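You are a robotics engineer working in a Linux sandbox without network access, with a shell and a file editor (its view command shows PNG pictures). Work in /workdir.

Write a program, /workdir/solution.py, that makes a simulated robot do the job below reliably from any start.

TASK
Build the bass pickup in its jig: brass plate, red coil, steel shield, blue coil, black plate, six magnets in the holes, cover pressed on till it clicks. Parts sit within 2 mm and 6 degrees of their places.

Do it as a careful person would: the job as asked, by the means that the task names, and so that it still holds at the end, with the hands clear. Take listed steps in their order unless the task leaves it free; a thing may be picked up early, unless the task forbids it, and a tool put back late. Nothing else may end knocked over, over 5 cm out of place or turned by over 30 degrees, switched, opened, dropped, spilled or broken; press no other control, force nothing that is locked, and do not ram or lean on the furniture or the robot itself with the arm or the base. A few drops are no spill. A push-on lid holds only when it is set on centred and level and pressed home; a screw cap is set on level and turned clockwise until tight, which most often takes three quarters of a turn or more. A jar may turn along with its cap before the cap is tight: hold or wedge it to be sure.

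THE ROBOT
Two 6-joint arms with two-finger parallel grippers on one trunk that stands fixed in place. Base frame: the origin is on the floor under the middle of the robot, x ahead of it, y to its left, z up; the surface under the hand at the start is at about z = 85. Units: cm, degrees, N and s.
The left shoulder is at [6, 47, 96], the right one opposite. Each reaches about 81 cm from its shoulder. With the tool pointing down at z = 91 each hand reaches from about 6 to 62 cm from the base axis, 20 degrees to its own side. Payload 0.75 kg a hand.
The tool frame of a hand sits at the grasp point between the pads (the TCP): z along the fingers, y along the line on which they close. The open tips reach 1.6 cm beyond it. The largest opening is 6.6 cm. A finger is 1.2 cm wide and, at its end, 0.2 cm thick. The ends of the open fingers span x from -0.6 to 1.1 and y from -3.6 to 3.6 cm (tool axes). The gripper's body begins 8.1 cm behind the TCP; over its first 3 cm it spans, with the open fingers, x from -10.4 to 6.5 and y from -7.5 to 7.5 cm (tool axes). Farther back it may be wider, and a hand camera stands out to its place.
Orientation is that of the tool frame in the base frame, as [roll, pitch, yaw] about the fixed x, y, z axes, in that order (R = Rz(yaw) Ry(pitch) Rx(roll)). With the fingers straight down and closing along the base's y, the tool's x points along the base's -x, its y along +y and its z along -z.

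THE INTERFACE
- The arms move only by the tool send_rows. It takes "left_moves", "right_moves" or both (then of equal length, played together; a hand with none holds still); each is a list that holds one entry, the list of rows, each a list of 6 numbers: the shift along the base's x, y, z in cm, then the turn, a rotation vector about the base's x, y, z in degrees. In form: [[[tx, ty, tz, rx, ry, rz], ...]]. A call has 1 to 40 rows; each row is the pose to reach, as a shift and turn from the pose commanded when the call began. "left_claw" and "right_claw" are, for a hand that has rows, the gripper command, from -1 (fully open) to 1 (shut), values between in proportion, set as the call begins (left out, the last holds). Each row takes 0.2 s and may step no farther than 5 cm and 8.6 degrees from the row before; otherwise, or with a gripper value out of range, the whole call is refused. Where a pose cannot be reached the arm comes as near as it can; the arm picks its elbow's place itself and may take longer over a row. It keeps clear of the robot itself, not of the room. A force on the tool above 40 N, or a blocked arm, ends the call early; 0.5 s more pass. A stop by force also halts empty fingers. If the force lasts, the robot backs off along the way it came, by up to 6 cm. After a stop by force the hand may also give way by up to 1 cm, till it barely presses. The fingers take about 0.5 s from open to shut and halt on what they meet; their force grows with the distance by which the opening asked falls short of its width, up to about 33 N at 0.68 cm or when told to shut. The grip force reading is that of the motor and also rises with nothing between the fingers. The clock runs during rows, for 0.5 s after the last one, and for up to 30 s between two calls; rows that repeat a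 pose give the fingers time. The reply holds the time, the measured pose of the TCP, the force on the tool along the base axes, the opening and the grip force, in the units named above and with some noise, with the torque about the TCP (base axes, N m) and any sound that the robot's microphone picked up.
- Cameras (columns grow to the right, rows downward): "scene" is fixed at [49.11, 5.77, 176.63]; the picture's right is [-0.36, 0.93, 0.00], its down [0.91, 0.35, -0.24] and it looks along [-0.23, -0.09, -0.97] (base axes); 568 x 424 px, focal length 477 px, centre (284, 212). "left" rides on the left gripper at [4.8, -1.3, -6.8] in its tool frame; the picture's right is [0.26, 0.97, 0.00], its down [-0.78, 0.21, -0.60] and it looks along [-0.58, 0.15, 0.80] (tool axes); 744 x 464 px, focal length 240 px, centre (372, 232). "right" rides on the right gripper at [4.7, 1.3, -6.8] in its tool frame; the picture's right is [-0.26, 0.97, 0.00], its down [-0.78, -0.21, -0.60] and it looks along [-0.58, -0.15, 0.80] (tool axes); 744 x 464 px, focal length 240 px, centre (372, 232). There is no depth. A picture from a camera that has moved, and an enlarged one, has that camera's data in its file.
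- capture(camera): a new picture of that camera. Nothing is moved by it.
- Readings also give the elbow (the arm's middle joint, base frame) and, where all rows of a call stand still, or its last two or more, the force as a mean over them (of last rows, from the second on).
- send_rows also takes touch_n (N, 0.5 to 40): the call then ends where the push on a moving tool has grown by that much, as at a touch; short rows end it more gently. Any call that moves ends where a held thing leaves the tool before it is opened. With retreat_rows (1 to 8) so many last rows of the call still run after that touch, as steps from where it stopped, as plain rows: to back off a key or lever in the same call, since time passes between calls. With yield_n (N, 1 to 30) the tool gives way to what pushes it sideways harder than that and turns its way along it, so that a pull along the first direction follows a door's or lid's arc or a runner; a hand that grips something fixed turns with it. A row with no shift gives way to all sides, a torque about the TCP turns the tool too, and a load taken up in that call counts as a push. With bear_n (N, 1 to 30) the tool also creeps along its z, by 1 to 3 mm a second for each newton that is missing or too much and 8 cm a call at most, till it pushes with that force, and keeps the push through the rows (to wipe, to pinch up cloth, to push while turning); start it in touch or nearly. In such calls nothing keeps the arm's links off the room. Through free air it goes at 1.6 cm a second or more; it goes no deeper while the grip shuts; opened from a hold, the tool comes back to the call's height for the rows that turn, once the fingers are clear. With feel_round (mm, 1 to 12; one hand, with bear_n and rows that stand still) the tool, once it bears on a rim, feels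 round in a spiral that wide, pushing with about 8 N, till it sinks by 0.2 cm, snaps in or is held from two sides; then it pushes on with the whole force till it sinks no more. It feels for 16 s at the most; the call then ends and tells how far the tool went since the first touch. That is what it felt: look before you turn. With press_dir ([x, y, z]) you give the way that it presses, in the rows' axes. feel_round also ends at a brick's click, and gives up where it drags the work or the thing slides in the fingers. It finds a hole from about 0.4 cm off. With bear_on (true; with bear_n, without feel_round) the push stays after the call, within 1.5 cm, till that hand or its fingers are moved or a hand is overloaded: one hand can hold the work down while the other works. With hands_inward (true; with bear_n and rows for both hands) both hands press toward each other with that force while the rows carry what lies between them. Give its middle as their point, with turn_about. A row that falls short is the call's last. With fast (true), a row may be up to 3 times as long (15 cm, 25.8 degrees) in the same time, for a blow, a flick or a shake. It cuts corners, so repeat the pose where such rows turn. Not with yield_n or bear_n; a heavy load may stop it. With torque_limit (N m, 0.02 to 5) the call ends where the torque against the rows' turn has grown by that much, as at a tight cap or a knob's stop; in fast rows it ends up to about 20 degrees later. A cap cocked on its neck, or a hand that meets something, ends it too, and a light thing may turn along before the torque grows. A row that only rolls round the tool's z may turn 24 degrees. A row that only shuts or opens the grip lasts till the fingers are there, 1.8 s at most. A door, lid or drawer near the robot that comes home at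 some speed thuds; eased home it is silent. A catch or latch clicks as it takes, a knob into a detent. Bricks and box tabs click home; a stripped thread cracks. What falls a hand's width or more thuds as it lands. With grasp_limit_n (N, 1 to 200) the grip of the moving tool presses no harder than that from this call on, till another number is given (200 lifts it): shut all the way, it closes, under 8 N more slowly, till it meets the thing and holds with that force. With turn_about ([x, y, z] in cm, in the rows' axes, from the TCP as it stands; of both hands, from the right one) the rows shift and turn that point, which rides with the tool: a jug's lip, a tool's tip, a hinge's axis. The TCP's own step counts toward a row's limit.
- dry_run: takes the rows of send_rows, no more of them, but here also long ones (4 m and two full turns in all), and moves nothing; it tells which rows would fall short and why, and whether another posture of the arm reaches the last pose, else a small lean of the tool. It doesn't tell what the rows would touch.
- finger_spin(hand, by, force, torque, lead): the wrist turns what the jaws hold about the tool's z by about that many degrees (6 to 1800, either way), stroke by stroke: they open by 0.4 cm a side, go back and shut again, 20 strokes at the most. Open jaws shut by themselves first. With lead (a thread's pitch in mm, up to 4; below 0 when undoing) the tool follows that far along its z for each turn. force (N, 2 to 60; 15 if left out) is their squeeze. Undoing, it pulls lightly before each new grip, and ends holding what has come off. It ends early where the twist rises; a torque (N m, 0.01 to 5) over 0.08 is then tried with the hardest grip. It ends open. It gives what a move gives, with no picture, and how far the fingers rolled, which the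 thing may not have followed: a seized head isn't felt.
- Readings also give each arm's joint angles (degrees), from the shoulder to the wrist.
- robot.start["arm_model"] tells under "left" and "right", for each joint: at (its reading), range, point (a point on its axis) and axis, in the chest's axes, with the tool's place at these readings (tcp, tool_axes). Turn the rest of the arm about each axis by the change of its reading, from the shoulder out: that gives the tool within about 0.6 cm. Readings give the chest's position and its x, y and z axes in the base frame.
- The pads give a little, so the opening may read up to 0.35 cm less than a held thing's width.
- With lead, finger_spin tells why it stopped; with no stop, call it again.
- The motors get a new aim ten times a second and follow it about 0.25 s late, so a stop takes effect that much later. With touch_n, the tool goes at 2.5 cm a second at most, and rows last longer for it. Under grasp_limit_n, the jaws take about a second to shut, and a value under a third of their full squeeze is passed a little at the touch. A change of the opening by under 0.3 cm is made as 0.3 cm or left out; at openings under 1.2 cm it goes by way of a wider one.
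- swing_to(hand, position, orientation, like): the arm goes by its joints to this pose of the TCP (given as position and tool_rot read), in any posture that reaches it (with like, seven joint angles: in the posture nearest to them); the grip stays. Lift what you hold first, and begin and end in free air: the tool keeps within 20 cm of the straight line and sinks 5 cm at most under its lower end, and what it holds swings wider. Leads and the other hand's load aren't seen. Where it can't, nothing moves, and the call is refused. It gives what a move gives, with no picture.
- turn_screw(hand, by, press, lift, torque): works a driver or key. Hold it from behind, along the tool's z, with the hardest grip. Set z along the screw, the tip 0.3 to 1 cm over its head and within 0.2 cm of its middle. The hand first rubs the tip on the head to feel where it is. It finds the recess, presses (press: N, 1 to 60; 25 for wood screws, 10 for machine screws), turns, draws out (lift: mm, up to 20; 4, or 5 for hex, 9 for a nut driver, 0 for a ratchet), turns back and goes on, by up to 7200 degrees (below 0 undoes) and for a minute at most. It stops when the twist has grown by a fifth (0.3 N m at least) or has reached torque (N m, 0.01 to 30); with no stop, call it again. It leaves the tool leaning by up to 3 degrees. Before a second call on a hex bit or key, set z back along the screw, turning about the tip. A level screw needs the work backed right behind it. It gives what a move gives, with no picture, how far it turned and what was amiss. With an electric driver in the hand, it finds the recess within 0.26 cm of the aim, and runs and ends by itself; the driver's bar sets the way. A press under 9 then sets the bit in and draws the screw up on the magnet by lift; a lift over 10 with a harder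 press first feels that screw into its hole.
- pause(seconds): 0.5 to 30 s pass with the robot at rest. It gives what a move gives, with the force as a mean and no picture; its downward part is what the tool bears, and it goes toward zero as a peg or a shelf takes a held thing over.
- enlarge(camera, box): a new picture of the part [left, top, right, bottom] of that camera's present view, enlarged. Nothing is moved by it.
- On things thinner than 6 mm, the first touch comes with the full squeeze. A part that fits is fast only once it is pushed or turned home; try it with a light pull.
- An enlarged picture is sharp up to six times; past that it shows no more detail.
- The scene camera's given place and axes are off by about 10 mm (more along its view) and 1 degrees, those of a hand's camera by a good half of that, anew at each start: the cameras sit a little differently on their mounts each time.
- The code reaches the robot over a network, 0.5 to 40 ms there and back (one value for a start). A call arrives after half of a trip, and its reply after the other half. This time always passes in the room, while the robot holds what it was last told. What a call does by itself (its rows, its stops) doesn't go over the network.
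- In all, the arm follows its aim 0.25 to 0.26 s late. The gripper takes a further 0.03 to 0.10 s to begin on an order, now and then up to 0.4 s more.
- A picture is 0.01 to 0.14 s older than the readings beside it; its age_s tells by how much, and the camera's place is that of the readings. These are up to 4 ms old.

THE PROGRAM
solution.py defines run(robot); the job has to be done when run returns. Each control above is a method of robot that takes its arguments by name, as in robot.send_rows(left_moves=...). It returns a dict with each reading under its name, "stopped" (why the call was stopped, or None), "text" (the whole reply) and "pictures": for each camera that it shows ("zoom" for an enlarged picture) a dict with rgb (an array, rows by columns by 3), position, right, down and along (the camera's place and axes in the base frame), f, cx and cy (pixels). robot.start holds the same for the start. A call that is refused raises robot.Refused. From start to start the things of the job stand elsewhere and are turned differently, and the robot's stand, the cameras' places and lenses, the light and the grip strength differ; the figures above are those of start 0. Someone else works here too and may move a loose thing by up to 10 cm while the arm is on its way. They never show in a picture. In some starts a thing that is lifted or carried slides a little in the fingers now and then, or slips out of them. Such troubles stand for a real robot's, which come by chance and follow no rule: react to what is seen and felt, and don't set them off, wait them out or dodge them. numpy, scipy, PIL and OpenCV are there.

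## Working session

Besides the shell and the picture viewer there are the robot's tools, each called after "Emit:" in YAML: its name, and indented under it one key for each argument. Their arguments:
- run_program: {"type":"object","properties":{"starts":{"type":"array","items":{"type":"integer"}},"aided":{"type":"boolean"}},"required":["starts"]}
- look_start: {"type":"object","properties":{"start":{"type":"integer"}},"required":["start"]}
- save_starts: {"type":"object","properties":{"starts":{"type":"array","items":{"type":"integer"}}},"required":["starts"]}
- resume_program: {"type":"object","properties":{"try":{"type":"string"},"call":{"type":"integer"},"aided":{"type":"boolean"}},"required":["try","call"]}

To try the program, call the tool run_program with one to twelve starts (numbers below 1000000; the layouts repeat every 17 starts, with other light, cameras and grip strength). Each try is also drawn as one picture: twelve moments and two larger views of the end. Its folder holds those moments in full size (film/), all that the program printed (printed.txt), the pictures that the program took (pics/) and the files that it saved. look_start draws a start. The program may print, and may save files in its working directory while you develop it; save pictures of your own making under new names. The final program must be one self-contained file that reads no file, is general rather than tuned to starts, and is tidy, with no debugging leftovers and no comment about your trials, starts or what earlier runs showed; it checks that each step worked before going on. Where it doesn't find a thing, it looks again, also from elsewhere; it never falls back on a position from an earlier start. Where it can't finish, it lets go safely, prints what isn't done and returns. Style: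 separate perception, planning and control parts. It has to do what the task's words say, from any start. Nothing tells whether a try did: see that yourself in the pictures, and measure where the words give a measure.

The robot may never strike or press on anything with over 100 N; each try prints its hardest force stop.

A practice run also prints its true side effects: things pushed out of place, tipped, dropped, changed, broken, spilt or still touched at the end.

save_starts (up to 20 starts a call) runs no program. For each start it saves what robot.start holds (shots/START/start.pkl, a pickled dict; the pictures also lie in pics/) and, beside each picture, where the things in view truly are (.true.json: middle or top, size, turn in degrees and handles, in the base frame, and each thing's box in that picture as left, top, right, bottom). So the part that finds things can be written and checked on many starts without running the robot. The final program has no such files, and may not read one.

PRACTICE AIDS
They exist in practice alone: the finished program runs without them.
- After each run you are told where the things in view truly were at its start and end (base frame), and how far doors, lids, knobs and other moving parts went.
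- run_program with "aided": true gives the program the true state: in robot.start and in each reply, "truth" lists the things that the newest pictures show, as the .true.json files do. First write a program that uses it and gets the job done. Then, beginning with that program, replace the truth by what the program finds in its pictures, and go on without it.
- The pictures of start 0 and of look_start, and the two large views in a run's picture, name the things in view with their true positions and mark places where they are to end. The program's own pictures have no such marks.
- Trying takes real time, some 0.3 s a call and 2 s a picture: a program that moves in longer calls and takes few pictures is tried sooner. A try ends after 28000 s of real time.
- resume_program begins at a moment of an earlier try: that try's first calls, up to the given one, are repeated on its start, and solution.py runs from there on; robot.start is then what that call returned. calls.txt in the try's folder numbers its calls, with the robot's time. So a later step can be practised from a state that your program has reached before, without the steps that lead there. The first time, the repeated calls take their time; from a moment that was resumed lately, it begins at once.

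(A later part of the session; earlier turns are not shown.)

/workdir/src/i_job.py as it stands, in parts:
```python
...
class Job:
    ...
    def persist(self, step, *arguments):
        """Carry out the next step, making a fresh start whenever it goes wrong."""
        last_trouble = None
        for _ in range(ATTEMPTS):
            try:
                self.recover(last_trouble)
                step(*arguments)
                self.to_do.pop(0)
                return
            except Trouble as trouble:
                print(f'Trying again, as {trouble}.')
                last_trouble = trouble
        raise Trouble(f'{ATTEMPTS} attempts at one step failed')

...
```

```bash
cd /workdir && python dev/show.py runs/036_start172 20 21 22 23 69 70 cols=2 raw; ls runs/036_start172/pics | head -20; ls runs/030_*; cat dev/t21.py dev/hooks.py
```

```text
000_left.json
000_left.png
000_right.json
000_right.png
000_scene.json
000_scene.png
002_left.json
002_left.png
004_left.json
004_left.png
007_left.json
007_left.png
009_right.json
009_right.png
012_right.json
012_right.png
014_right.json
014_right.png
015_scene.json
015_scene.png
runs/030_start128:
calls.txt
film
film.png
log.pkl
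look001.pkl
look002.pkl
look003.pkl
look004.pkl
look005.pkl
look006.pkl
look007.pkl
look008.pkl
look009.pkl
look010.pkl
look011.pkl
look012.pkl
look013.pkl
look014.pkl
look015.pkl
look016.pkl
look017.pkl
look018.pkl
look019.pkl
look020.pkl
look021.pkl
look022.pkl
look023.pkl
look024.pkl
look025.pkl
look026.pkl
look027.pkl
look028.pkl
look029.pkl
look030.pkl
look031.pkl
look032.pkl
look033.pkl
look034.pkl
look035.pkl
look036.pkl
look037.pkl
look038.pkl
pics
printed.txt
solution.py
trace.txt

runs/030_start129:
calls.txt
film
film.png
log.pkl
look001.pkl
look002.pkl
look003.pkl
look004.pkl
look005.pkl
look006.pkl
look007.pkl
look008.pkl
look009.pkl
look010.pkl
look011.pkl
look012.pkl
look013.pkl
look014.pkl
look015.pkl
look016.pkl
look017.pkl
look018.pkl
look019.pkl
look020.pkl
look021.pkl
look022.pkl
look023.pkl
look024.pkl
look025.pkl
look026.pkl
look027.pkl
look028.pkl
look029.pkl
look030.pkl
look031.pkl
look032.pkl
look033.pkl
look034.pkl
look035.pkl
look036.pkl
look037.pkl
look038.pkl
look039.pkl
look040.pkl
look041.pkl
look042.pkl
look043.pkl
look044.pkl
look045.pkl
look046.pkl
pics
printed.txt
solution.py
trace.txt

runs/030_start130:
calls.txt
film
film.png
log.pkl
look001.pkl
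look002.pkl
look003.pkl
look004.pkl
look005.pkl
look006.pkl
look007.pkl
look008.pkl
look009.pkl
look010.pkl
look011.pkl
look012.pkl
look013.pkl
look014.pkl
look015.pkl
look016.pkl
look017.pkl
look018.pkl
look019.pkl
look020.pkl
look021.pkl
look022.pkl
look023.pkl
look024.pkl
look025.pkl
look026.pkl
look027.pkl
look028.pkl
look029.pkl
look030.pkl
look031.pkl
look032.pkl
look033.pkl
look034.pkl
look035.pkl
look036.pkl
look037.pkl
look038.pkl
look039.pkl
look040.pkl
look041.pkl
look042.pkl
look043.pkl
look044.pkl
look045.pkl
look046.pkl
look047.pkl
look048.pkl
pics
printed.txt
solution.py
trace.txt

runs/030_start131:
calls.txt
film
film.png
log.pkl
look001.pkl
look002.pkl
look003.pkl
look004.pkl
look005.pkl
look006.pkl
look007.pkl
look008.pkl
look009.pkl
look010.pkl
look011.pkl
look012.pkl
look013.pkl
look014.pkl
look015.pkl
look016.pkl
look017.pkl
look018.pkl
look019.pkl
look020.pkl
look021.pkl
look022.pkl
look023.pkl
look024.pkl
look025.pkl
pics
printed.txt
solution.py
trace.txt

runs/030_start132:
calls.txt
film
film.png
log.pkl
look001.pkl
look002.pkl
look003.pkl
look004.pkl
look005.pkl
look006.pkl
look007.pkl
look008.pkl
look009.pkl
look010.pkl
look011.pkl
look012.pkl
look013.pkl
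look014.pkl
look015.pkl
look016.pkl
look017.pkl
look018.pkl
look019.pkl
look020.pkl
look021.pkl
look022.pkl
look023.pkl
look024.pkl
look025.pkl
look026.pkl
look027.pkl
look028.pkl
look029.pkl
look030.pkl
look031.pkl
look032.pkl
look033.pkl
look034.pkl
look035.pkl
look036.pkl
look037.pkl
look038.pkl
look039.pkl
look040.pkl
look041.pkl
look042.pkl
look043.pkl
look044.pkl
look045.pkl
look046.pkl
pics
printed.txt
solution.py
trace.txt

runs/030_start133:
calls.txt
film
film.png
log.pkl
look001.pkl
look002.pkl
look003.pkl
look004.pkl
look005.pkl
look006.pkl
look007.pkl
look008.pkl
look009.pkl
look010.pkl
look011.pkl
look012.pkl
look013.pkl
look014.pkl
look015.pkl
look016.pkl
look017.pkl
look018.pkl
look019.pkl
look020.pkl
look021.pkl
look022.pkl
look023.pkl
look024.pkl
look025.pkl
look026.pkl
look027.pkl
look028.pkl
look029.pkl
look030.pkl
look031.pkl
look032.pkl
look033.pkl
look034.pkl
look035.pkl
look036.pkl
look037.pkl
look038.pkl
pics
printed.txt
solution.py
trace.txt

runs/030_start134:
calls.txt
film
film.png
log.pkl
look001.pkl
look002.pkl
look003.pkl
look004.pkl
look005.pkl
look006.pkl
look007.pkl
look008.pkl
look009.pkl
look010.pkl
look011.pkl
look012.pkl
look013.pkl
look014.pkl
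look015.pkl
look016.pkl
look017.pkl
look018.pkl
look019.pkl
look020.pkl
look021.pkl
look022.pkl
look023.pkl
look024.pkl
look025.pkl
look026.pkl
look027.pkl
look028.pkl
look029.pkl
look030.pkl
look031.pkl
look032.pkl
look033.pkl
look034.pkl
look035.pkl
look036.pkl
look037.pkl
look038.pkl
look039.pkl
look040.pkl
look041.pkl
look042.pkl
look043.pkl
look044.pkl
look045.pkl
look046.pkl
look047.pkl
look048.pkl
look049.pkl
look050.pkl
pics
printed.txt
solution.py
trace.txt

runs/030_start135:
calls.txt
film
film.png
log.pkl
look001.pkl
look002.pkl
look003.pkl
look004.pkl
look005.pkl
look006.pkl
look007.pkl
look008.pkl
look009.pkl
look010.pkl
look011.pkl
look012.pkl
look013.pkl
look014.pkl
look015.pkl
look016.pkl
look017.pkl
look018.pkl
look019.pkl
look020.pkl
look021.pkl
look022.pkl
look023.pkl
look024.pkl
look025.pkl
look026.pkl
look027.pkl
look028.pkl
look029.pkl
look030.pkl
look031.pkl
look032.pkl
look033.pkl
look034.pkl
look035.pkl
look036.pkl
look037.pkl
look038.pkl
pics
printed.txt
solution.py
trace.txt
# offline survey: scene picture + saved survey looks
exec(open('dev/replay.py').read().split("if __name__")[0])
import io,contextlib,re
from PIL import Image
for d in [d for d in sys.argv[1:] if len(glob.glob(d+'/pics/*scene.png'))>1]:
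    f=sorted(glob.glob(d+'/pics/*scene.png'))[1];J=json.load(open(f[:-3]+'json'));J['rgb']=np.array(Image.open(f).convert('RGB'))
    scene=View(J);S=Stock();T=truth(int(d.split('start')[1])%17);t0=time.time()
    S.guess_missing(scene,scene.camera);S.gauge(scene);miss=[n for n in TINTS if n not in S.named]
    N=int(re.search(r'views (\d+)',open(d+'/trace.txt').read()).group(1));sights=[];done=set();searched=0;log=[]
    for n in range(1,N+1):
        L,v=load(d,n);a=arms[L['side']];e=eyes[L['side']]
        if L['side'] not in done:a.calibration.state=L['state'].copy();a.calibration.covariance=L['cov'].copy();done.add(L['side'])
        else:a.calibration.travelled(L['q']-a.joints)
        a.joints=L['q'];a.opening=L['opening'];e.mount=L['mount'];e.held=None
        def cap():e.view=v;return v
        e.capture=cap
        if e.look(S.things):sights.append((e.view,e.camera));S.review(*sights[-1])
        log.append(' '.join('%s%d'%(t.name[:2],100*t.support) for t in S.named.values() if t.seen>100 and t.support<.7))
        if n>=4:
            u=S.unproven;S.prove_missing(sights[searched:]);searched=len(sights)
            if not S.unproven:break
    S.conclude(sights)
    r=compare(list(S.named.values()),T);bad=max(abs(float(x)) for x in re.findall(r'-?\d+\.\d\d(?=[ )])',r.split('res')[1]))>.35 or r.count('(')<len([t for t in T if t.name!='magnet'])
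    if bad or n>4 or S.unproven or miss:print(d[-11:],'n',n,'of',N,miss,u,S.unproven,r if bad else '',flush=True)
    continue
    print(d[-7:],'n',n,'miss',miss,u,S.unproven,'%.0fs'%(time.time()-t0),compare(list(S.named.values()),T),[t.name for t in S.named.values() if t.frame[2,3]<86 and t.name not in FURNISHINGS],log)


# ---- dev hooks ----
import pickle,os,time,re
np.set_printoptions(precision=2,suppress=True,linewidth=220)
LOG=[];NL=[0];TRUTH=[None];NC=[0];OUT=open('trace.txt','w');SUM=[]
def lean_of(frame):return np.degrees(np.arccos(np.clip(frame[2,2],-1,1)))
def say(*a):OUT.write(' '.join(str(x) for x in a)+'\n');OUT.flush()
_print=print
def print(*a):say('##',*a);_print('c%d'%NC[0],*a)
_look=Eye.look
def look(self,things,focus=(),**k):
    pre=dict(loose=[t.loose for t in things],things=[(t.name,t.frame,t.doubt) for t in things],focus=[things.index(f) for f in focus if f in things],held=self.held and (self.held.name,self.held.frame,self.held.doubt),state=self.arm.calibration.state.copy(),cov=self.arm.calibration.covariance.copy(),mount=self.mount,side=self.arm.side,opening=self.arm.opening)
    was=self.arm.tool
    ok=_look(self,things,focus,**k);NL[0]+=1
    a=self.arm
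    s='  L%d c%d %s ok=%d d=%s'%(NL[0],NC[0],a.side[0],ok,difference(a.tool,was))
    s+=' '+' '.join('%s:%d/%d'%(t.name[:3],t.seen,100*t.support) for t in things if t.seen>100 and(t.support<.6 or t.name=='jig' or t.name=='black plate' and not t.loose) or t in focus)
    if self.held:s+=' held %d/%d %s'%(self.held.seen,100*self.held.support,difference(self.held.frame,pre['held'][1]))
    for t in focus:
        if t in things:s+=' moved %s'%difference(t.frame,pre['things'][things.index(t)][1])
    say(s)
    v=self.view
    pre.update(q=a.joints,n=NL[0],png=cv2.imencode('.png',v.rgb)[1],camera=v.camera,f=v.focal,c=v.centre,post=[(t.name,t.frame) for t in things],sup=[(t.seen,t.support) for t in things],postheld=self.held and self.held.frame,tool=a.tool,truth=TRUTH[0])
    pickle.dump(pre,open('look%03d.pkl'%NL[0],'wb'))
    return ok
Eye.look=look
_lc=Eye.look_closer
def lc(self,thing,*a):
    f=thing.frame;_lc(self,thing,*a);say('  closer',thing.name,'%d/%d'%(thing.seen,100*thing.support),difference(thing.frame,f))
Eye.look_closer=lc
_send=Arm.send
def send(self,aims,opening=None,**o):
    b=(self.aim.copy(),self.joints.copy(),self.lead.copy())
    try:_send(self,aims,opening,**o)
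    finally:
        LOG.append(dict(side=self.side,before=b,aims=np.array(aims),q=self.joints,lead=self.lead,f=self.reading('force'),m=self.reading('torque'),t=self.reply['time'],text=self.reply['text'],c=NC[0]))
        x='|'.join(l for l in self.reply['text'].split('\n') if not l.startswith(('left_','right_','chest','time','left joints allow','right joints allow')))
        x=re.sub(r'stops so far: \d+, the hardest at \d+ N\|?','',x)
        if x or o:say('  !! c%d'%NC[0],o.get('bear_n',''),self.reply['stopped'],x)
        if opening==0:say('  shut: opening %.2f force %.1f'%(self.opening,self.reading('grasp_force')))
Arm.send=send
def _steer(name):
    f=getattr(Hand,name)
    def g(self,local,goal,*a,**k):
        n=len(LOG);f(self,local,goal,*a,**k);say('  '+name,*a[:1],'n=%d'%(len(LOG)-n),difference(goal,self.arm.tool@local),'B'*int(self.arm.blocked))
    setattr(Hand,name,g)
_steer('settle');_steer('sink')
def _wrap(C,name,res=False):
    f=getattr(C,name)
    def g(self,*a,**k):
        if not res:say('==',name,*[x.name if isinstance(x,Thing) else '%s tilt %.0f'%(x.side,180-lean_of(x.hold)) if isinstance(x,Grip) else '' for x in a],'c%d t=%d'%(NC[0],LOG[-1]['t']))
        r=f(self,*a,**k)
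        if res:say('=>',name,r,difference(a[0].frame,a[1]) if name=='inspect' else '')
        if name=='take':SUM.append(' '+a[0].name[:3]+':')
        if name=='enter':SUM.append('x' if r.max()>=.25 else 'o')
        if name=='wiggle':SUM.append('w')
        if name=='inspect' and not r:SUM.append('!')
        return r
    setattr(C,name,g)
for n in('take','insert','press','wiggle','put_back'):_wrap(Hand,n)
_wrap(Job,'survey');_wrap(Hand,'enter',True);_wrap(Job,'inspect',True)
_con=Stock.conclude
def con(self,sights):
    say('  unproven',self.unproven,'views',len(sights));_con(self,sights)
    say('  stock',' '.join('%s%s'%(t.name[:3],t.frame[:3,3].round(1)) for t in self.named.values()),[round(brightness(sights,self.named[n]),2) for n in GREYS if n in self.named])
Stock.conclude=con
class Proxy:
    def __init__(s,r):s.r=r;s.start=r.start;s.Refused=r.Refused
    def __getattr__(s,n):
        def f(**k):
            o=getattr(s.r,n)(**k);NC[0]+=1
            if n=='capture':
                TRUTH[0]=o.get('truth')
                if NC[0]<3:say(list(o))
            return o
        return f
_run=run
def run(robot):
    try:_run(Proxy(robot))
    finally:pickle.dump(LOG,open('log.pkl','wb'));_print(''.join(SUM))
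```

View /workdir/dev/a.png

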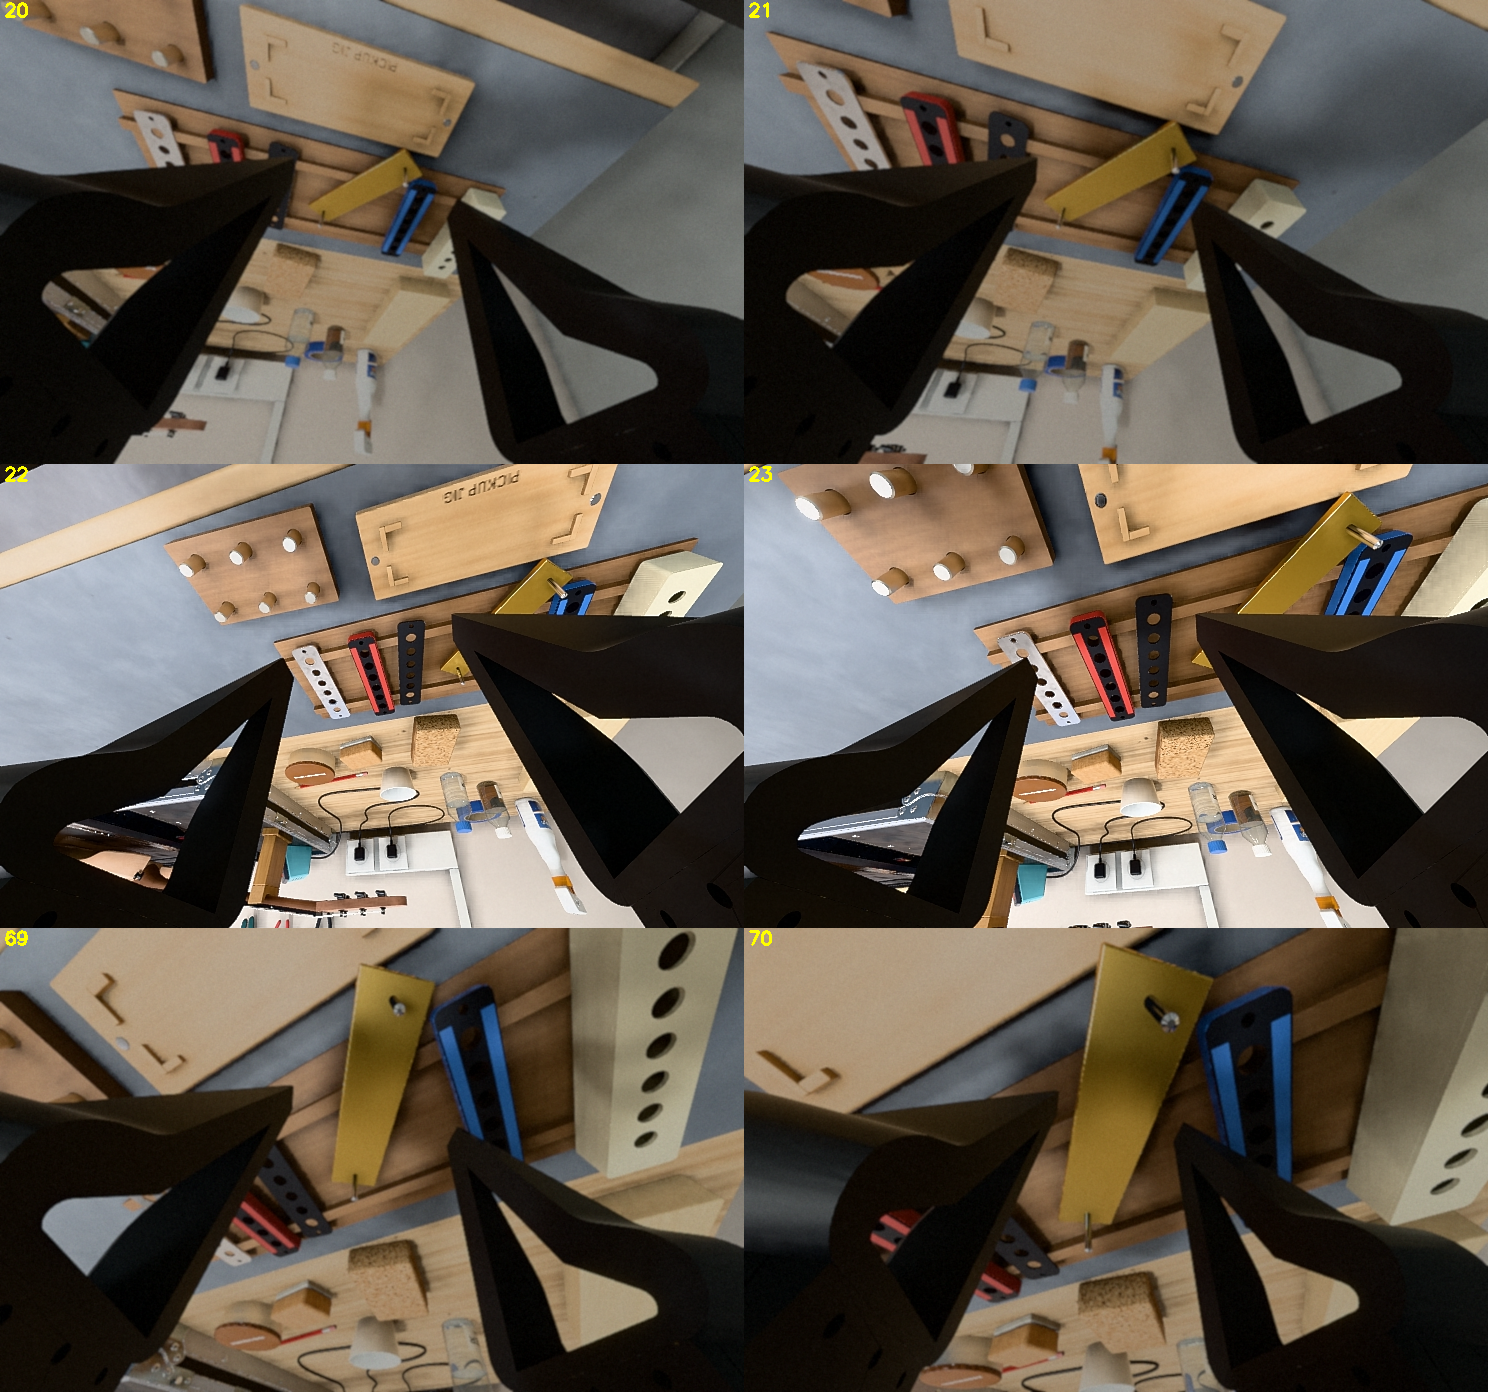

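```bash
cd /workdir && grep -l "left the tool\|slipped out" runs/*/printed.txt | while read f; do d=$(dirname $f); echo "$d: $(grep -m2 'left the tool\|slipped out' $f | sed 's/Trying again, as//; s/; the commanded.*//' | tr '\n' ' ' | cut -c1-150) | n=$(grep -c 'Trying again' $f) $(grep -c 'is built' $f)"; done; cat src/g_arm.py
```

```text
runs/018_start40: c397  the left hand was stopped: stopped in row 6 (left hand): the held thing left the tool  | n=3 1
runs/019_start53: c457  the left hand was stopped: stopped in row 6 (left hand): the held thing left the tool  | n=3 1
runs/020_start54: c32  the left hand was stopped: stopped in row 6 (left hand): the held thing left the tool  | n=9 0
runs/024_start80: c242  the left hand was stopped: stopped in row 6 (left hand): the held thing left the tool  | n=11 0
runs/025_start89: c187  the right hand was stopped: stopped in row 3 (right hand): the held thing left the tool  | n=9 0
runs/025_start92: c110  the left hand was stopped: stopped in row 6 (left hand): the held thing left the tool  | n=7 1
runs/026_start96: c126  the right hand was stopped: stopped in row 6 (right hand): the held thing left the tool  | n=3 0
runs/027_start103: c32  the left hand was stopped: stopped in row 5 (left hand): the held thing left the tool c96  the right hand was stopped: stopped in row 6 (right ha | n=2 1
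runs/029_start123: c89  the right hand was stopped: stopped in row 6 (right hand): the held thing left the tool  | n=7 1
runs/030_start130: c58  the right hand was stopped: stopped in row 6 (right hand): the held thing left the tool  | n=7 0
runs/030_start134: c92  the right hand was stopped: stopped in row 6 (right hand): the held thing left the tool  | n=1 1
runs/032_start157:  the left hand was stopped: stopped in row 6 (left hand): the held thing left the tool  | n=1 1
runs/035_start165: c68  the right hand was stopped: stopped in row 13 (right hand): the held thing left the tool  | n=1 1
runs/036_start172: c40  the left hand was stopped: stopped in row 11 (left hand): the held thing left the tool  | n=6 1
runs/036_start178: c34  the left hand was stopped: stopped in row 16 (left hand): the held thing left the tool  | n=8 0


# ======================================================================================
# Control, part 1: one arm with soft, sticking joints and readings that are somewhat off.
# ======================================================================================

JOINTS = [0, 1, 3, 4, 5, 6]
# How far a joint's aim has to lead it before it slides, toward lower and toward higher angles.
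PLAY = np.array([[-0.15, -1.45, -0.33, -0.1, -0.13, -0.18], [0.15, 0.9, 0.33, 0.1, 0.13, 0.18]])
# The torques read at the shoulder and the elbow at the two ends of their play.
SLIDING_TORQUE = {1: (4.9, -1.9), 2: (2.3, -1.4)}
FULL_OPENING = 6.6


class Kinematics:
    def __init__(self, model, chest):
        self.zero = np.array(model['at'])[JOINTS]
        self.range = np.array(model['range'])[JOINTS]
        self.points = apply(chest, model['point'])[JOINTS]
        axes = np.array(model['axis'])[JOINTS] @ chest[:3, :3].T
        self.axes = axes / np.linalg.norm(axes, axis=1)[:, None]
        self.home = chest @ pose(model['tcp'], Rotation.from_matrix(np.array(model['tool_axes']).T).as_matrix())
        self.shoulder = self.points[1]

    def forward(self, joints):
        """The tool's pose, and its shift and turn for one degree of each joint."""
        frame, axes, points = np.eye(4), [], []
        for axis, point, angle in zip(self.axes, self.points, joints - self.zero):
            axes.append(frame[:3, :3] @ axis)
            points.append(apply(frame, point))
            rotation = turn(axis * angle)
            frame = frame @ pose(point - rotation @ point, rotation)
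        frame = frame @ self.home
        return frame, np.c_[np.radians(np.cross(axes, frame[:3, 3] - np.array(points))), axes].T

    def solve(self, goal, joints):
        """The joint angles near the given ones that bring the tool to the goal, or None."""
        joints = np.array(joints, float)
        for _ in range(60):
            frame, jacobian = self.forward(joints)
            error = difference(goal, frame)
            if norm(error) < 1e-3:
                return joints if np.all((joints > self.range[:, 0]) & (joints < self.range[:, 1])) else None
            step = np.linalg.solve(jacobian.T @ jacobian + 1e-6 * np.eye(6), jacobian.T @ error)
            joints += step / max(1, np.abs(step).max() / 15)
        return None


class Calibration:
    """Kalman filter for how the true tool pose differs from the one that is read.

    Its state holds an offset for each joint, a fixed shift, and a shift and turn that hold only nearby.
    """

    NEARBY = np.array([0.12, 0.12, 0.1, 0.5, 0.5, 0.4])
    UNKNOWN = np.r_[1.5, 0.6, 0.8, 3.0, 3.0, 3.0, 2.2, 2.2, 0.6, NEARBY]

    def __init__(self, kinematics):
        self.kinematics = kinematics
        self.state = np.zeros(15)
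        self.covariance = spread(self.UNKNOWN)

    def tool(self, joints):
        frame, jacobian = self.kinematics.forward(joints + self.state[:6])
        return moved(frame, self.state[9:] + np.r_[self.state[6:9], 0, 0, 0]), jacobian

    def joints(self, tool, near):
        goal = moved(tool, -self.state[9:] - np.r_[self.state[6:9], 0, 0, 0])
        joints = self.kinematics.solve(goal, near + self.state[:6])
        return None if joints is None else joints - self.state[:6]

    def travelled(self, joint_change):
        keep = np.r_[np.ones(9), np.full(6, np.exp(-norm(joint_change) / 60))]
        self.state *= keep
        self.covariance = self.covariance * np.outer(keep, keep)
        self.covariance[9:, 9:] += spread(self.NEARBY) * (1 - keep[-1] ** 2)

    def unsettle(self):
        self.covariance[9:, 9:] += spread(2 * self.NEARBY)

    def distrust(self):
        self.covariance += spread(self.UNKNOWN / 2)

    def camera(self, joints, mount):
        """The pose expected of a camera on the tool, its covariance, and its change with the state."""
        tool, jacobian = self.tool(joints)
        camera = tool @ mount
        lever = np.eye(6)
        lever[:3, 3:] = np.radians(np.cross(np.eye(3), camera[:3, 3] - tool[:3, 3])).T
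        slopes = lever @ np.c_[jacobian, np.eye(6)[:, :3], np.eye(6)]
        return camera, slopes @ self.covariance @ slopes.T + spread(np.repeat([0.01, 0.05], 3)), slopes

    def learn(self, joints, mount, result):
        camera, covariance, slopes = self.camera(joints, mount)
        gain = self.covariance @ slopes.T @ np.linalg.inv(covariance)
        for _ in range(2):
            self.state += gain @ difference(result.camera, camera)
            camera = self.tool(joints)[0] @ mount
        self.covariance -= gain @ (covariance - result.covariance) @ gain.T


class Arm:
    """Moves the true tool, making up for the play of the joints."""

    def __init__(self, robot, side):
        self.robot, self.side = robot, side
        chest = pose(robot.start['chest position'], np.array(robot.start['chest axes']).T)
        self.kinematics = Kinematics(robot.start['arm_model'][side], chest)
        self.calibration = Calibration(self.kinematics)
        self.read(robot.start)
        self.lead = np.zeros(6)  # where each joint's aim lies within its play
        self.strain = 0.0        # how much of the latest descent failed to come about

    @property
    def aim(self):
        return self.joints + self.lead

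    @property
    def tool(self):
        return self.calibration.tool(self.joints)[0]

    @property
    def shoulder(self):
        return self.kinematics.shoulder + self.calibration.state[6:9]

    @property
    def blocked(self):
        return self.strain > 0.5

    def reading(self, name):
        return self.reply[f'{self.side}_{name}']

    def read(self, reply):
        """Take in a reply, fitting the joint angles to the tool pose, which is read more finely than they are."""
        self.reply = reply
        self.opening = self.reading('opening')
        joints = np.array(self.reading('joint angles'))[JOINTS]
        rotation = Rotation.from_euler('xyz', self.reading('tool_rot'), degrees=True).as_matrix()
        frame, jacobian = self.kinematics.forward(joints)
        weights = np.repeat([8.0, 1.0], 3)
        weighted = weights[:, None] * jacobian
        error = weights * difference(pose(self.reading('position'), rotation), frame)
        self.joints = joints + np.linalg.solve(weighted.T @ weighted + 0.3 * np.eye(6), weighted.T @ error)

    def feel_lead(self):
        """Where the motors' torques plainly tell of another lead than the one reckoned, believe them."""
        frame, jacobian = self.kinematics.forward(self.joints)
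        force = np.array(self.reading('force'))
        moment = self.reading('torque') + np.cross(frame[:3, :3] @ WRIST / 100, force)
        torques = jacobian.T @ np.r_[np.degrees(force) / 100, moment]
        for joint, ends in SLIDING_TORQUE.items():
            felt = np.interp(-torques[joint], -np.array(ends), PLAY[:, joint])
            if abs(felt - self.lead[joint]) > 0.2 + 0.12 * np.ptp(PLAY[:, joint]):
                self.lead[joint] = felt

    def send(self, aims, opening=None, **options):
        """Run through the aims, given as joint angles."""
        before, pushed, origin = self.joints, aims[-1] - self.aim, self.kinematics.forward(self.aim)[0]
        rows = [difference(self.kinematics.forward(aim)[0], origin).tolist() for aim in aims]
        options[f'{self.side}_moves'] = [rows]
        if opening is not None:
            options[f'{self.side}_claw'] = float(np.clip(1 - 2 * opening / FULL_OPENING, -1, 1))
        try:
            self.read(self.robot.send_rows(**options))
        except self.robot.Refused as refusal:
            raise Trouble(f'a move was refused: {refusal}') from refusal
        slid = self.joints - before
        self.calibration.travelled(slid)
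        self.lead = np.clip(self.lead + pushed - slid * ((np.abs(slid) < 0.1) | (slid * pushed < 0)), *PLAY)
        self.feel_lead()
        self.strain = 0.0
        if self.reply['stopped'] and 'bear_n' not in options:
            raise Trouble(f"the {self.side} hand was stopped: {self.reply['stopped']}")

    def nudge(self, steps, **options):
        """Shift and turn the commanded pose by each of the steps, whatever the arm makes of it."""
        commanded = self.kinematics.forward(self.aim)[0]
        self.send([self.solve(moved(commanded, step), self.aim) for step in steps], **options)

    def solve(self, goal, near):
        joints = self.kinematics.solve(goal, near)
        if joints is None:
            raise Trouble(f'the {self.side} hand cannot get there')
        return joints

    def grip(self, opening, rows=3, **options):
        self.send([self.aim] * rows, opening, **options)

    def drawn_in(self, frame):
        """The tool pose, brought nearer to the shoulder if it would strain the arm more than it is now."""
        inward = self.shoulder - apply(frame, WRIST)
        limit = max(STRAINED, norm(self.shoulder - apply(self.tool, WRIST)))
        return moved(frame, max(0.0, 1 - limit / norm(inward)) * inward * [1, 1, 0])

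    def path(self, goals, pace):
        """Joint angles along straight lines through the goals."""
        path, start = [self.joints], self.tool
        for goal in goals:
            change = difference(goal, start)
            count = int(np.ceil(max(norm(change[:3]) / pace, norm(change[3:]) / 6.5, 1e-6)))
            for share in np.arange(1, count + 1) / count:
                joints = self.calibration.joints(self.drawn_in(moved(start, change * share)), path[-1])
                if joints is None:
                    raise Trouble(f'the {self.side} hand cannot get there')
                path.append(joints)
            start = goal
        return path

    def move(self, *goals, opening=None, pace=3.0):
        """Go through the goals, arriving within a millimetre or two once the arm's sag there is known."""
        path, aims, lead = self.path(goals, pace), [], self.lead
        for here, there in zip(path, path[1:]):
            change = there - here
            wanted = np.where(np.abs(change) > 0.04, np.where(change > 0, PLAY[1], PLAY[0]), lead)
            if abs(wanted[1] - lead[1]) > 0.5:
                aims.append(here + np.r_[lead[0], wanted[1], lead[2:]])
            lead = wanted
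            aims.append(there + lead)
        aims.append(aims[-1])
        for first in range(0, len(aims), 40):
            self.send(aims[first:first + 40], opening)
        self.lead = lead
        self.feel_lead()

    def slide(self, point, goal, pace=0.5):
        """Bring a point of the tool to the goal by shifts alone, which the arm follows more finely than turns."""
        joints, aim, lead, aims = self.joints, self.aim, self.lead, []
        start = apply(self.tool, point)
        count = int(np.ceil(norm(goal - start) / pace + 1e-6))
        for share in np.arange(1, count + 1) / count:
            tool, jacobian = self.calibration.tool(joints)
            response = jacobian[:3] + np.radians(np.cross(jacobian[3:].T, tool[:3, :3] @ point)).T
            wanted = start + share * (goal - start) - apply(tool, point)
            commanded, jacobian = self.kinematics.forward(aim)
            per_shift = np.linalg.inv(jacobian)[:, :3]
            shift = wanted.copy()
            for _ in range(80):
                strained = lead + per_shift @ shift
                shift += 0.4 * (wanted - response @ (strained - np.clip(strained, *PLAY)))
            after = self.solve(moved(commanded, shift), aim)
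            strained = lead + after - aim
            aim, lead = after, np.clip(strained, *PLAY)
            joints = joints + strained - lead
            aims.append(aim)
        strain, drop = self.strain, start[2] - goal[2]
        self.send(aims + [aim])
        sunk = start[2] - apply(self.tool, point)[2]
        if drop > -0.5 and (sunk < 0.6 * drop or drop < 0.1):
            self.strain = max(0.0, strain + drop - sunk)
```

```bash
cd /workdir && for d in runs/030_*; do echo $d; grep -h "DROP\|^##" $d/trace.txt | cut -c1-190; done; cat dev/replay.py | head -40; cat dev/common.py
```

```text
runs/030_start128
DROP red coil aside [38.56  7.08 91.77] [([40.5, 5.5, 85.9], [85.0, 86.8], 92.0)]
## Trying again, as dropped red coil.
DROP steel shield high [34.52 10.26 92.1 ] [([34.6, 9.0, 88.0], [87.9, 88.1], 90.0)]
DROP blue coil high [34.49 10.18 92.19] [([34.6, 9.0, 88.6], [88.1, 89.1], -90.0)]
DROP black plate low [34.47 10.4  89.69] [([34.6, 9.0, 89.2], [89.1, 89.3], -90.0)]
## The pickup is built.
runs/030_start129
DROP brass plate aside [43.31 -3.88 91.45] [([44.9, -4.4, 87.1], [85.0, 89.2], 88.0)]
## Trying again, as dropped brass plate.
## Trying again, as the brass plate is not to be found.
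## Trying again, as the brass plate is not to be found.
## Trying again, as the brass plate is not to be found.
## Trying again, as the brass plate is not to be found.
## Giving up, as 5 attempts at one step failed. Not done: brass plate, red coil, steel shield, blue coil, black plate, magnet, magnet, magnet, magnet, magnet, magnet, cover, pressing the cov
runs/030_start130
DROP brass plate high [31.71  7.12 89.88] [([29.6, 9.0, 87.8], [86.4, 89.3], -90.0)]
## Trying again, as the right hand was stopped: stopped in row 6 (right hand): the held thing left the tool; the commanded pose is now the measured one.
DROP red coil high [31.63  6.94 92.01] [([23.4, 9.1, 85.5], [85.0, 86.0], 79.0)]
## Trying again, as the red coil is not where it was.
DROP steel shield aside [35.64  3.93 91.76] [([34.6, 6.0, 85.4], [85.0, 85.8], 91.0)]
## Trying again, as dropped steel shield.
## Trying again, as the left hand was stopped: stopped in row 2 (left hand): the force on the tool passed its limit at 44 N (the readings are from after the stop); the commanded pose is now 
## Trying again, as the left hand was stopped: stopped in row 2 (left hand): the force on the tool passed its limit at 45 N (the readings are from after the stop); the commanded pose is now 
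## Trying again, as the left hand was stopped: stopped in row 2 (left hand): the force on the tool passed its limit at 45 N (the readings are from after the stop); the commanded pose is now 
## Trying again, as the left hand was stopped: stopped in row 2 (left hand): the force on the tool passed its limit at 45 N (the readings are from after the stop); the commanded pose is now 
## Giving up, as 5 attempts at one step failed. Not done: steel shield, blue coil, black plate, magnet, magnet, magnet, magnet, magnet, magnet, cover, pressing the cover home.
runs/030_start131
DROP red coil aside [32.09  5.06 92.22] [([35.5, 5.7, 86.0], [85.4, 86.5], 86.0)]
## Trying again, as dropped red coil.
## Trying again, as the fingers do not get down beside the red coil.
## Trying again, as the fingers do not get down beside the red coil.
## Trying again, as the fingers do not get down beside the red coil.
## Trying again, as the fingers do not get down beside the red coil.
## Giving up, as 5 attempts at one step failed. Not done: red coil, steel shield, blue coil, black plate, magnet, magnet, magnet, magnet, magnet, magnet, cover, pressing the cover home.
runs/030_start132
DROP brass plate aside [38.89  1.02 91.02] [([42.2, 2.3, 86.2], [84.1, 88.3], -90.0)]
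## Trying again, as dropped brass plate.
## Trying again, as the brass plate is not to be found.
## Trying again, as the brass plate is not to be found.
## Trying again, as the brass plate is not to be found.
## Trying again, as the brass plate is not to be found.
## Giving up, as 5 attempts at one step failed. Not done: brass plate, red coil, steel shield, blue coil, black plate, magnet, magnet, magnet, magnet, magnet, magnet, cover, pressing the cov
runs/030_start133
DROP brass plate low [40.22  2.74 87.21] [([39.6, 4.0, 87.8], [86.4, 89.3], -90.0)]
DROP steel shield high [40.24  2.76 92.24] [([39.6, 4.0, 88.6], [87.9, 89.4], 90.0)]
DROP blue coil low [40.22  2.76 89.78] [([39.6, 4.0, 88.6], [88.1, 89.1], -90.0)]
DROP black plate low [40.34  2.69 89.76] [([39.6, 4.0, 89.2], [89.1, 89.3], 90.0)]
## The pickup is built.
runs/030_start134
DROP brass plate high [30.48 10.73 89.87] [([29.6, 9.0, 88.1], [86.4, 89.7], -89.0)]
## Trying again, as the right hand was stopped: stopped in row 6 (right hand): the held thing left the tool; the commanded pose is now the measured one.
DROP steel shield low [30.16 10.77 89.63] [([29.6, 9.0, 88.0], [87.9, 88.1], 90.0)]
DROP blue coil low [30.14 10.73 89.68] [([29.4, 9.0, 89.4], [88.4, 90.4], -90.0)]
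## The pickup is built.
runs/030_start135
DROP brass plate low [33.94  3.94 87.34] [([34.6, 4.0, 87.8], [86.4, 89.3], -90.0)]
DROP steel shield high [33.63  3.52 91.33] [([29.9, 3.6, 85.1], [85.0, 85.2], 91.0)]
## Trying again, as the steel shield is not where it was.
## Trying again, as the left hand was stopped: stopped in row 2 (left hand): the force on the tool passed its limit at 45 N (the readings are from after the stop); the commanded pose is now 
## Trying again, as the left hand was stopped: stopped in row 2 (left hand): the force on the tool passed its limit at 42 N (the readings are from after the stop); the commanded pose is now 
## Trying again, as the left hand was stopped: stopped in row 2 (left hand): the force on the tool passed its limit at 46 N (the readings are from after the stop); the commanded pose is now 
## Trying again, as the left hand was stopped: stopped in row 2 (left hand): the force on the tool passed its limit at 45 N (the readings are from after the stop); the commanded pose is now 
## Giving up, as 5 attempts at one step failed. Not done: steel shield, blue coil, black plate, magnet, magnet, magnet, magnet, magnet, magnet, cover, pressing the cover home.
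# replay.py rundir first last [carry]: rerun Eye.look on saved looks
import sys;_a=sys.argv;sys.argv=_a[:1]
exec(open('dev/show.py').read());exec(src('f','g'));sys.argv=_a
np.set_printoptions(precision=2,suppress=True,linewidth=220)
class Rb:pass
rb=Rb();rb.start=pickle.load(open('shots/0/start.pkl','rb'))
arms={s:Arm(rb,s) for s in('left','right')};eyes={s:Eye(rb,arms[s]) for s in arms}
def replay(d,n,things=None,fresh=True):
    L,v=load(d,n);a=arms[L['side']];e=eyes[L['side']]
    if fresh:a.calibration.state=L['state'].copy();a.calibration.covariance=L['cov'].copy()
    else:a.calibration.travelled(L['q']-a.joints)
    a.joints=L['q'];a.opening=L['opening'];e.mount=L['mount']
    e.held=L['held'] and Thing(*L['held'])
    if things is None:
        things=[Thing(*t) for t in L['things']]
        for t,l in zip(things,L.get('loose',[True]*99)):t.loose=l and (t.name!='jig' or n<5)
    def cap():e.view=v;return v
    e.capture=cap;was=[t.frame for t in things];t0=time.time()
    ok=e.look(things,[things[i] for i in L['focus']])
    print(n,ok,'%.1fs'%(time.time()-t0),' '.join('%s:%d/%d'%(t.name[:3],t.seen,100*t.support)+(str(difference(t.frame,w)[[0,1,5]]) if norm(difference(t.frame,w)[:3])>.3 else '') for t,w in zip(things,was) if t.seen>60))
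    return things,e
if __name__=='__main__' and len(sys.argv)>3:
    things=None;done=set()
    for n in range(int(sys.argv[2]),int(sys.argv[3])+1):
        s=load(sys.argv[1],n)[0]['side'];c='carry' in sys.argv
        things,e=replay(sys.argv[1],n,things if c else None,not c or s not in done);done.add(s)
import sys,pickle,json,time,glob
def src(*names):
    return '\n'.join(open(f).read() for n in names for f in sorted(glob.glob('/workdir/src/%s*.py'%n)))
def draw(view,camera,things,blockers=(),s=2,gamma=1):
    im=cv2.resize((255*(view.rgb/255.)**gamma).astype(np.uint8),None,fx=s,fy=s,interpolation=cv2.INTER_CUBIC)
    for t in things:
        e=visible_edges(view,camera,t,list(things)+list(blockers))
        if not len(e[0]): continue
        pts,off,w,_=measure(view,camera,t.frame,e,2)
        for p,o,ww in zip(view.project(pts,camera),off,w/e[2]):
            c=(0,255,0) if abs(o)<1 and ww>.3 else (255,0,255)
            cv2.circle(im,(int((p[0]*s-.5)*16),int((p[1]*s-.5)*16)),12,c,-1,cv2.LINE_AA,4)
    return im
def save(ims,fn,cols=2):
    h=max(i.shape[0] for i in ims);w=max(i.shape[1] for i in ims)
    ims=[np.pad(i,((0,h-i.shape[0]),(0,w-i.shape[1]),(0,0))) for i in ims]
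    ims+= [0*ims[0]]*(-len(ims)%cols)
    cv2.imwrite(fn,np.vstack([np.hstack(ims[k:k+cols]) for k in range(0,len(ims),cols)])[:,:,::-1])
def truth(i):
    T={}
    for c in ['scene','left','right']:
        for t in json.load(open(f'/workdir/shots/{i}/pics/000_{c}.true.json'))['things']: T[(t['name'],tuple(t['centre']))]=t
    out=[]
    for t in T.values():
        n={'pole magnet':'magnet','pickup cover':'cover','pickup parts rack':'parts rack'}.get(t['name'],t['name'])
        if n in SHAPES: out.append(Thing(n,flat_pose([t['centre'][0],t['centre'][1],t['foot_top_z'][0]],t['yaw'])))
    return out
def truth_of(lst):
    out=[]
    for t in lst:
        n={'pole magnet':'magnet','pickup cover':'cover','pickup parts rack':'parts rack'}.get(t['name'],t['name'])
        if n in SHAPES: out.append(Thing(n,flat_pose([t['centre'][0],t['centre'][1],t['foot_top_z'][0]],t['yaw'])))
    return out
def compare(things,T):
    "similarity fit of estimate to truth"
    P=[(t,min((u for u in T if u.name==t.name or {u.name,t.name}=={'black plate','steel shield'}),key=lambda u:norm(u.frame[:2,3]-t.frame[:2,3]))) for t in things if t.name!='magnet' and any(u.name==t.name for u in T)]
    P=[(t,u) for t,u in P if norm(u.frame[:2,3]-t.frame[:2,3])<5.5]
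    a=np.array([complex(*t.frame[:2,3]) for t,u in P]);b=np.array([complex(*u.frame[:2,3]) for t,u in P])
    k=np.vdot(b-b.mean(),a-a.mean())/np.vdot(b-b.mean(),b-b.mean());r=a-a.mean()-k*(b-b.mean())
    return 'scale %.3f yaw %.1f shift (%.1f %.1f) res '%(abs(k),np.angle(k,deg=True),(a-b).mean().real,(a-b).mean().imag)+' '.join('%s(%.2f %.2f)'%(t.name[:3],x.real,x.imag) for (t,u),x in zip(P,r))
```

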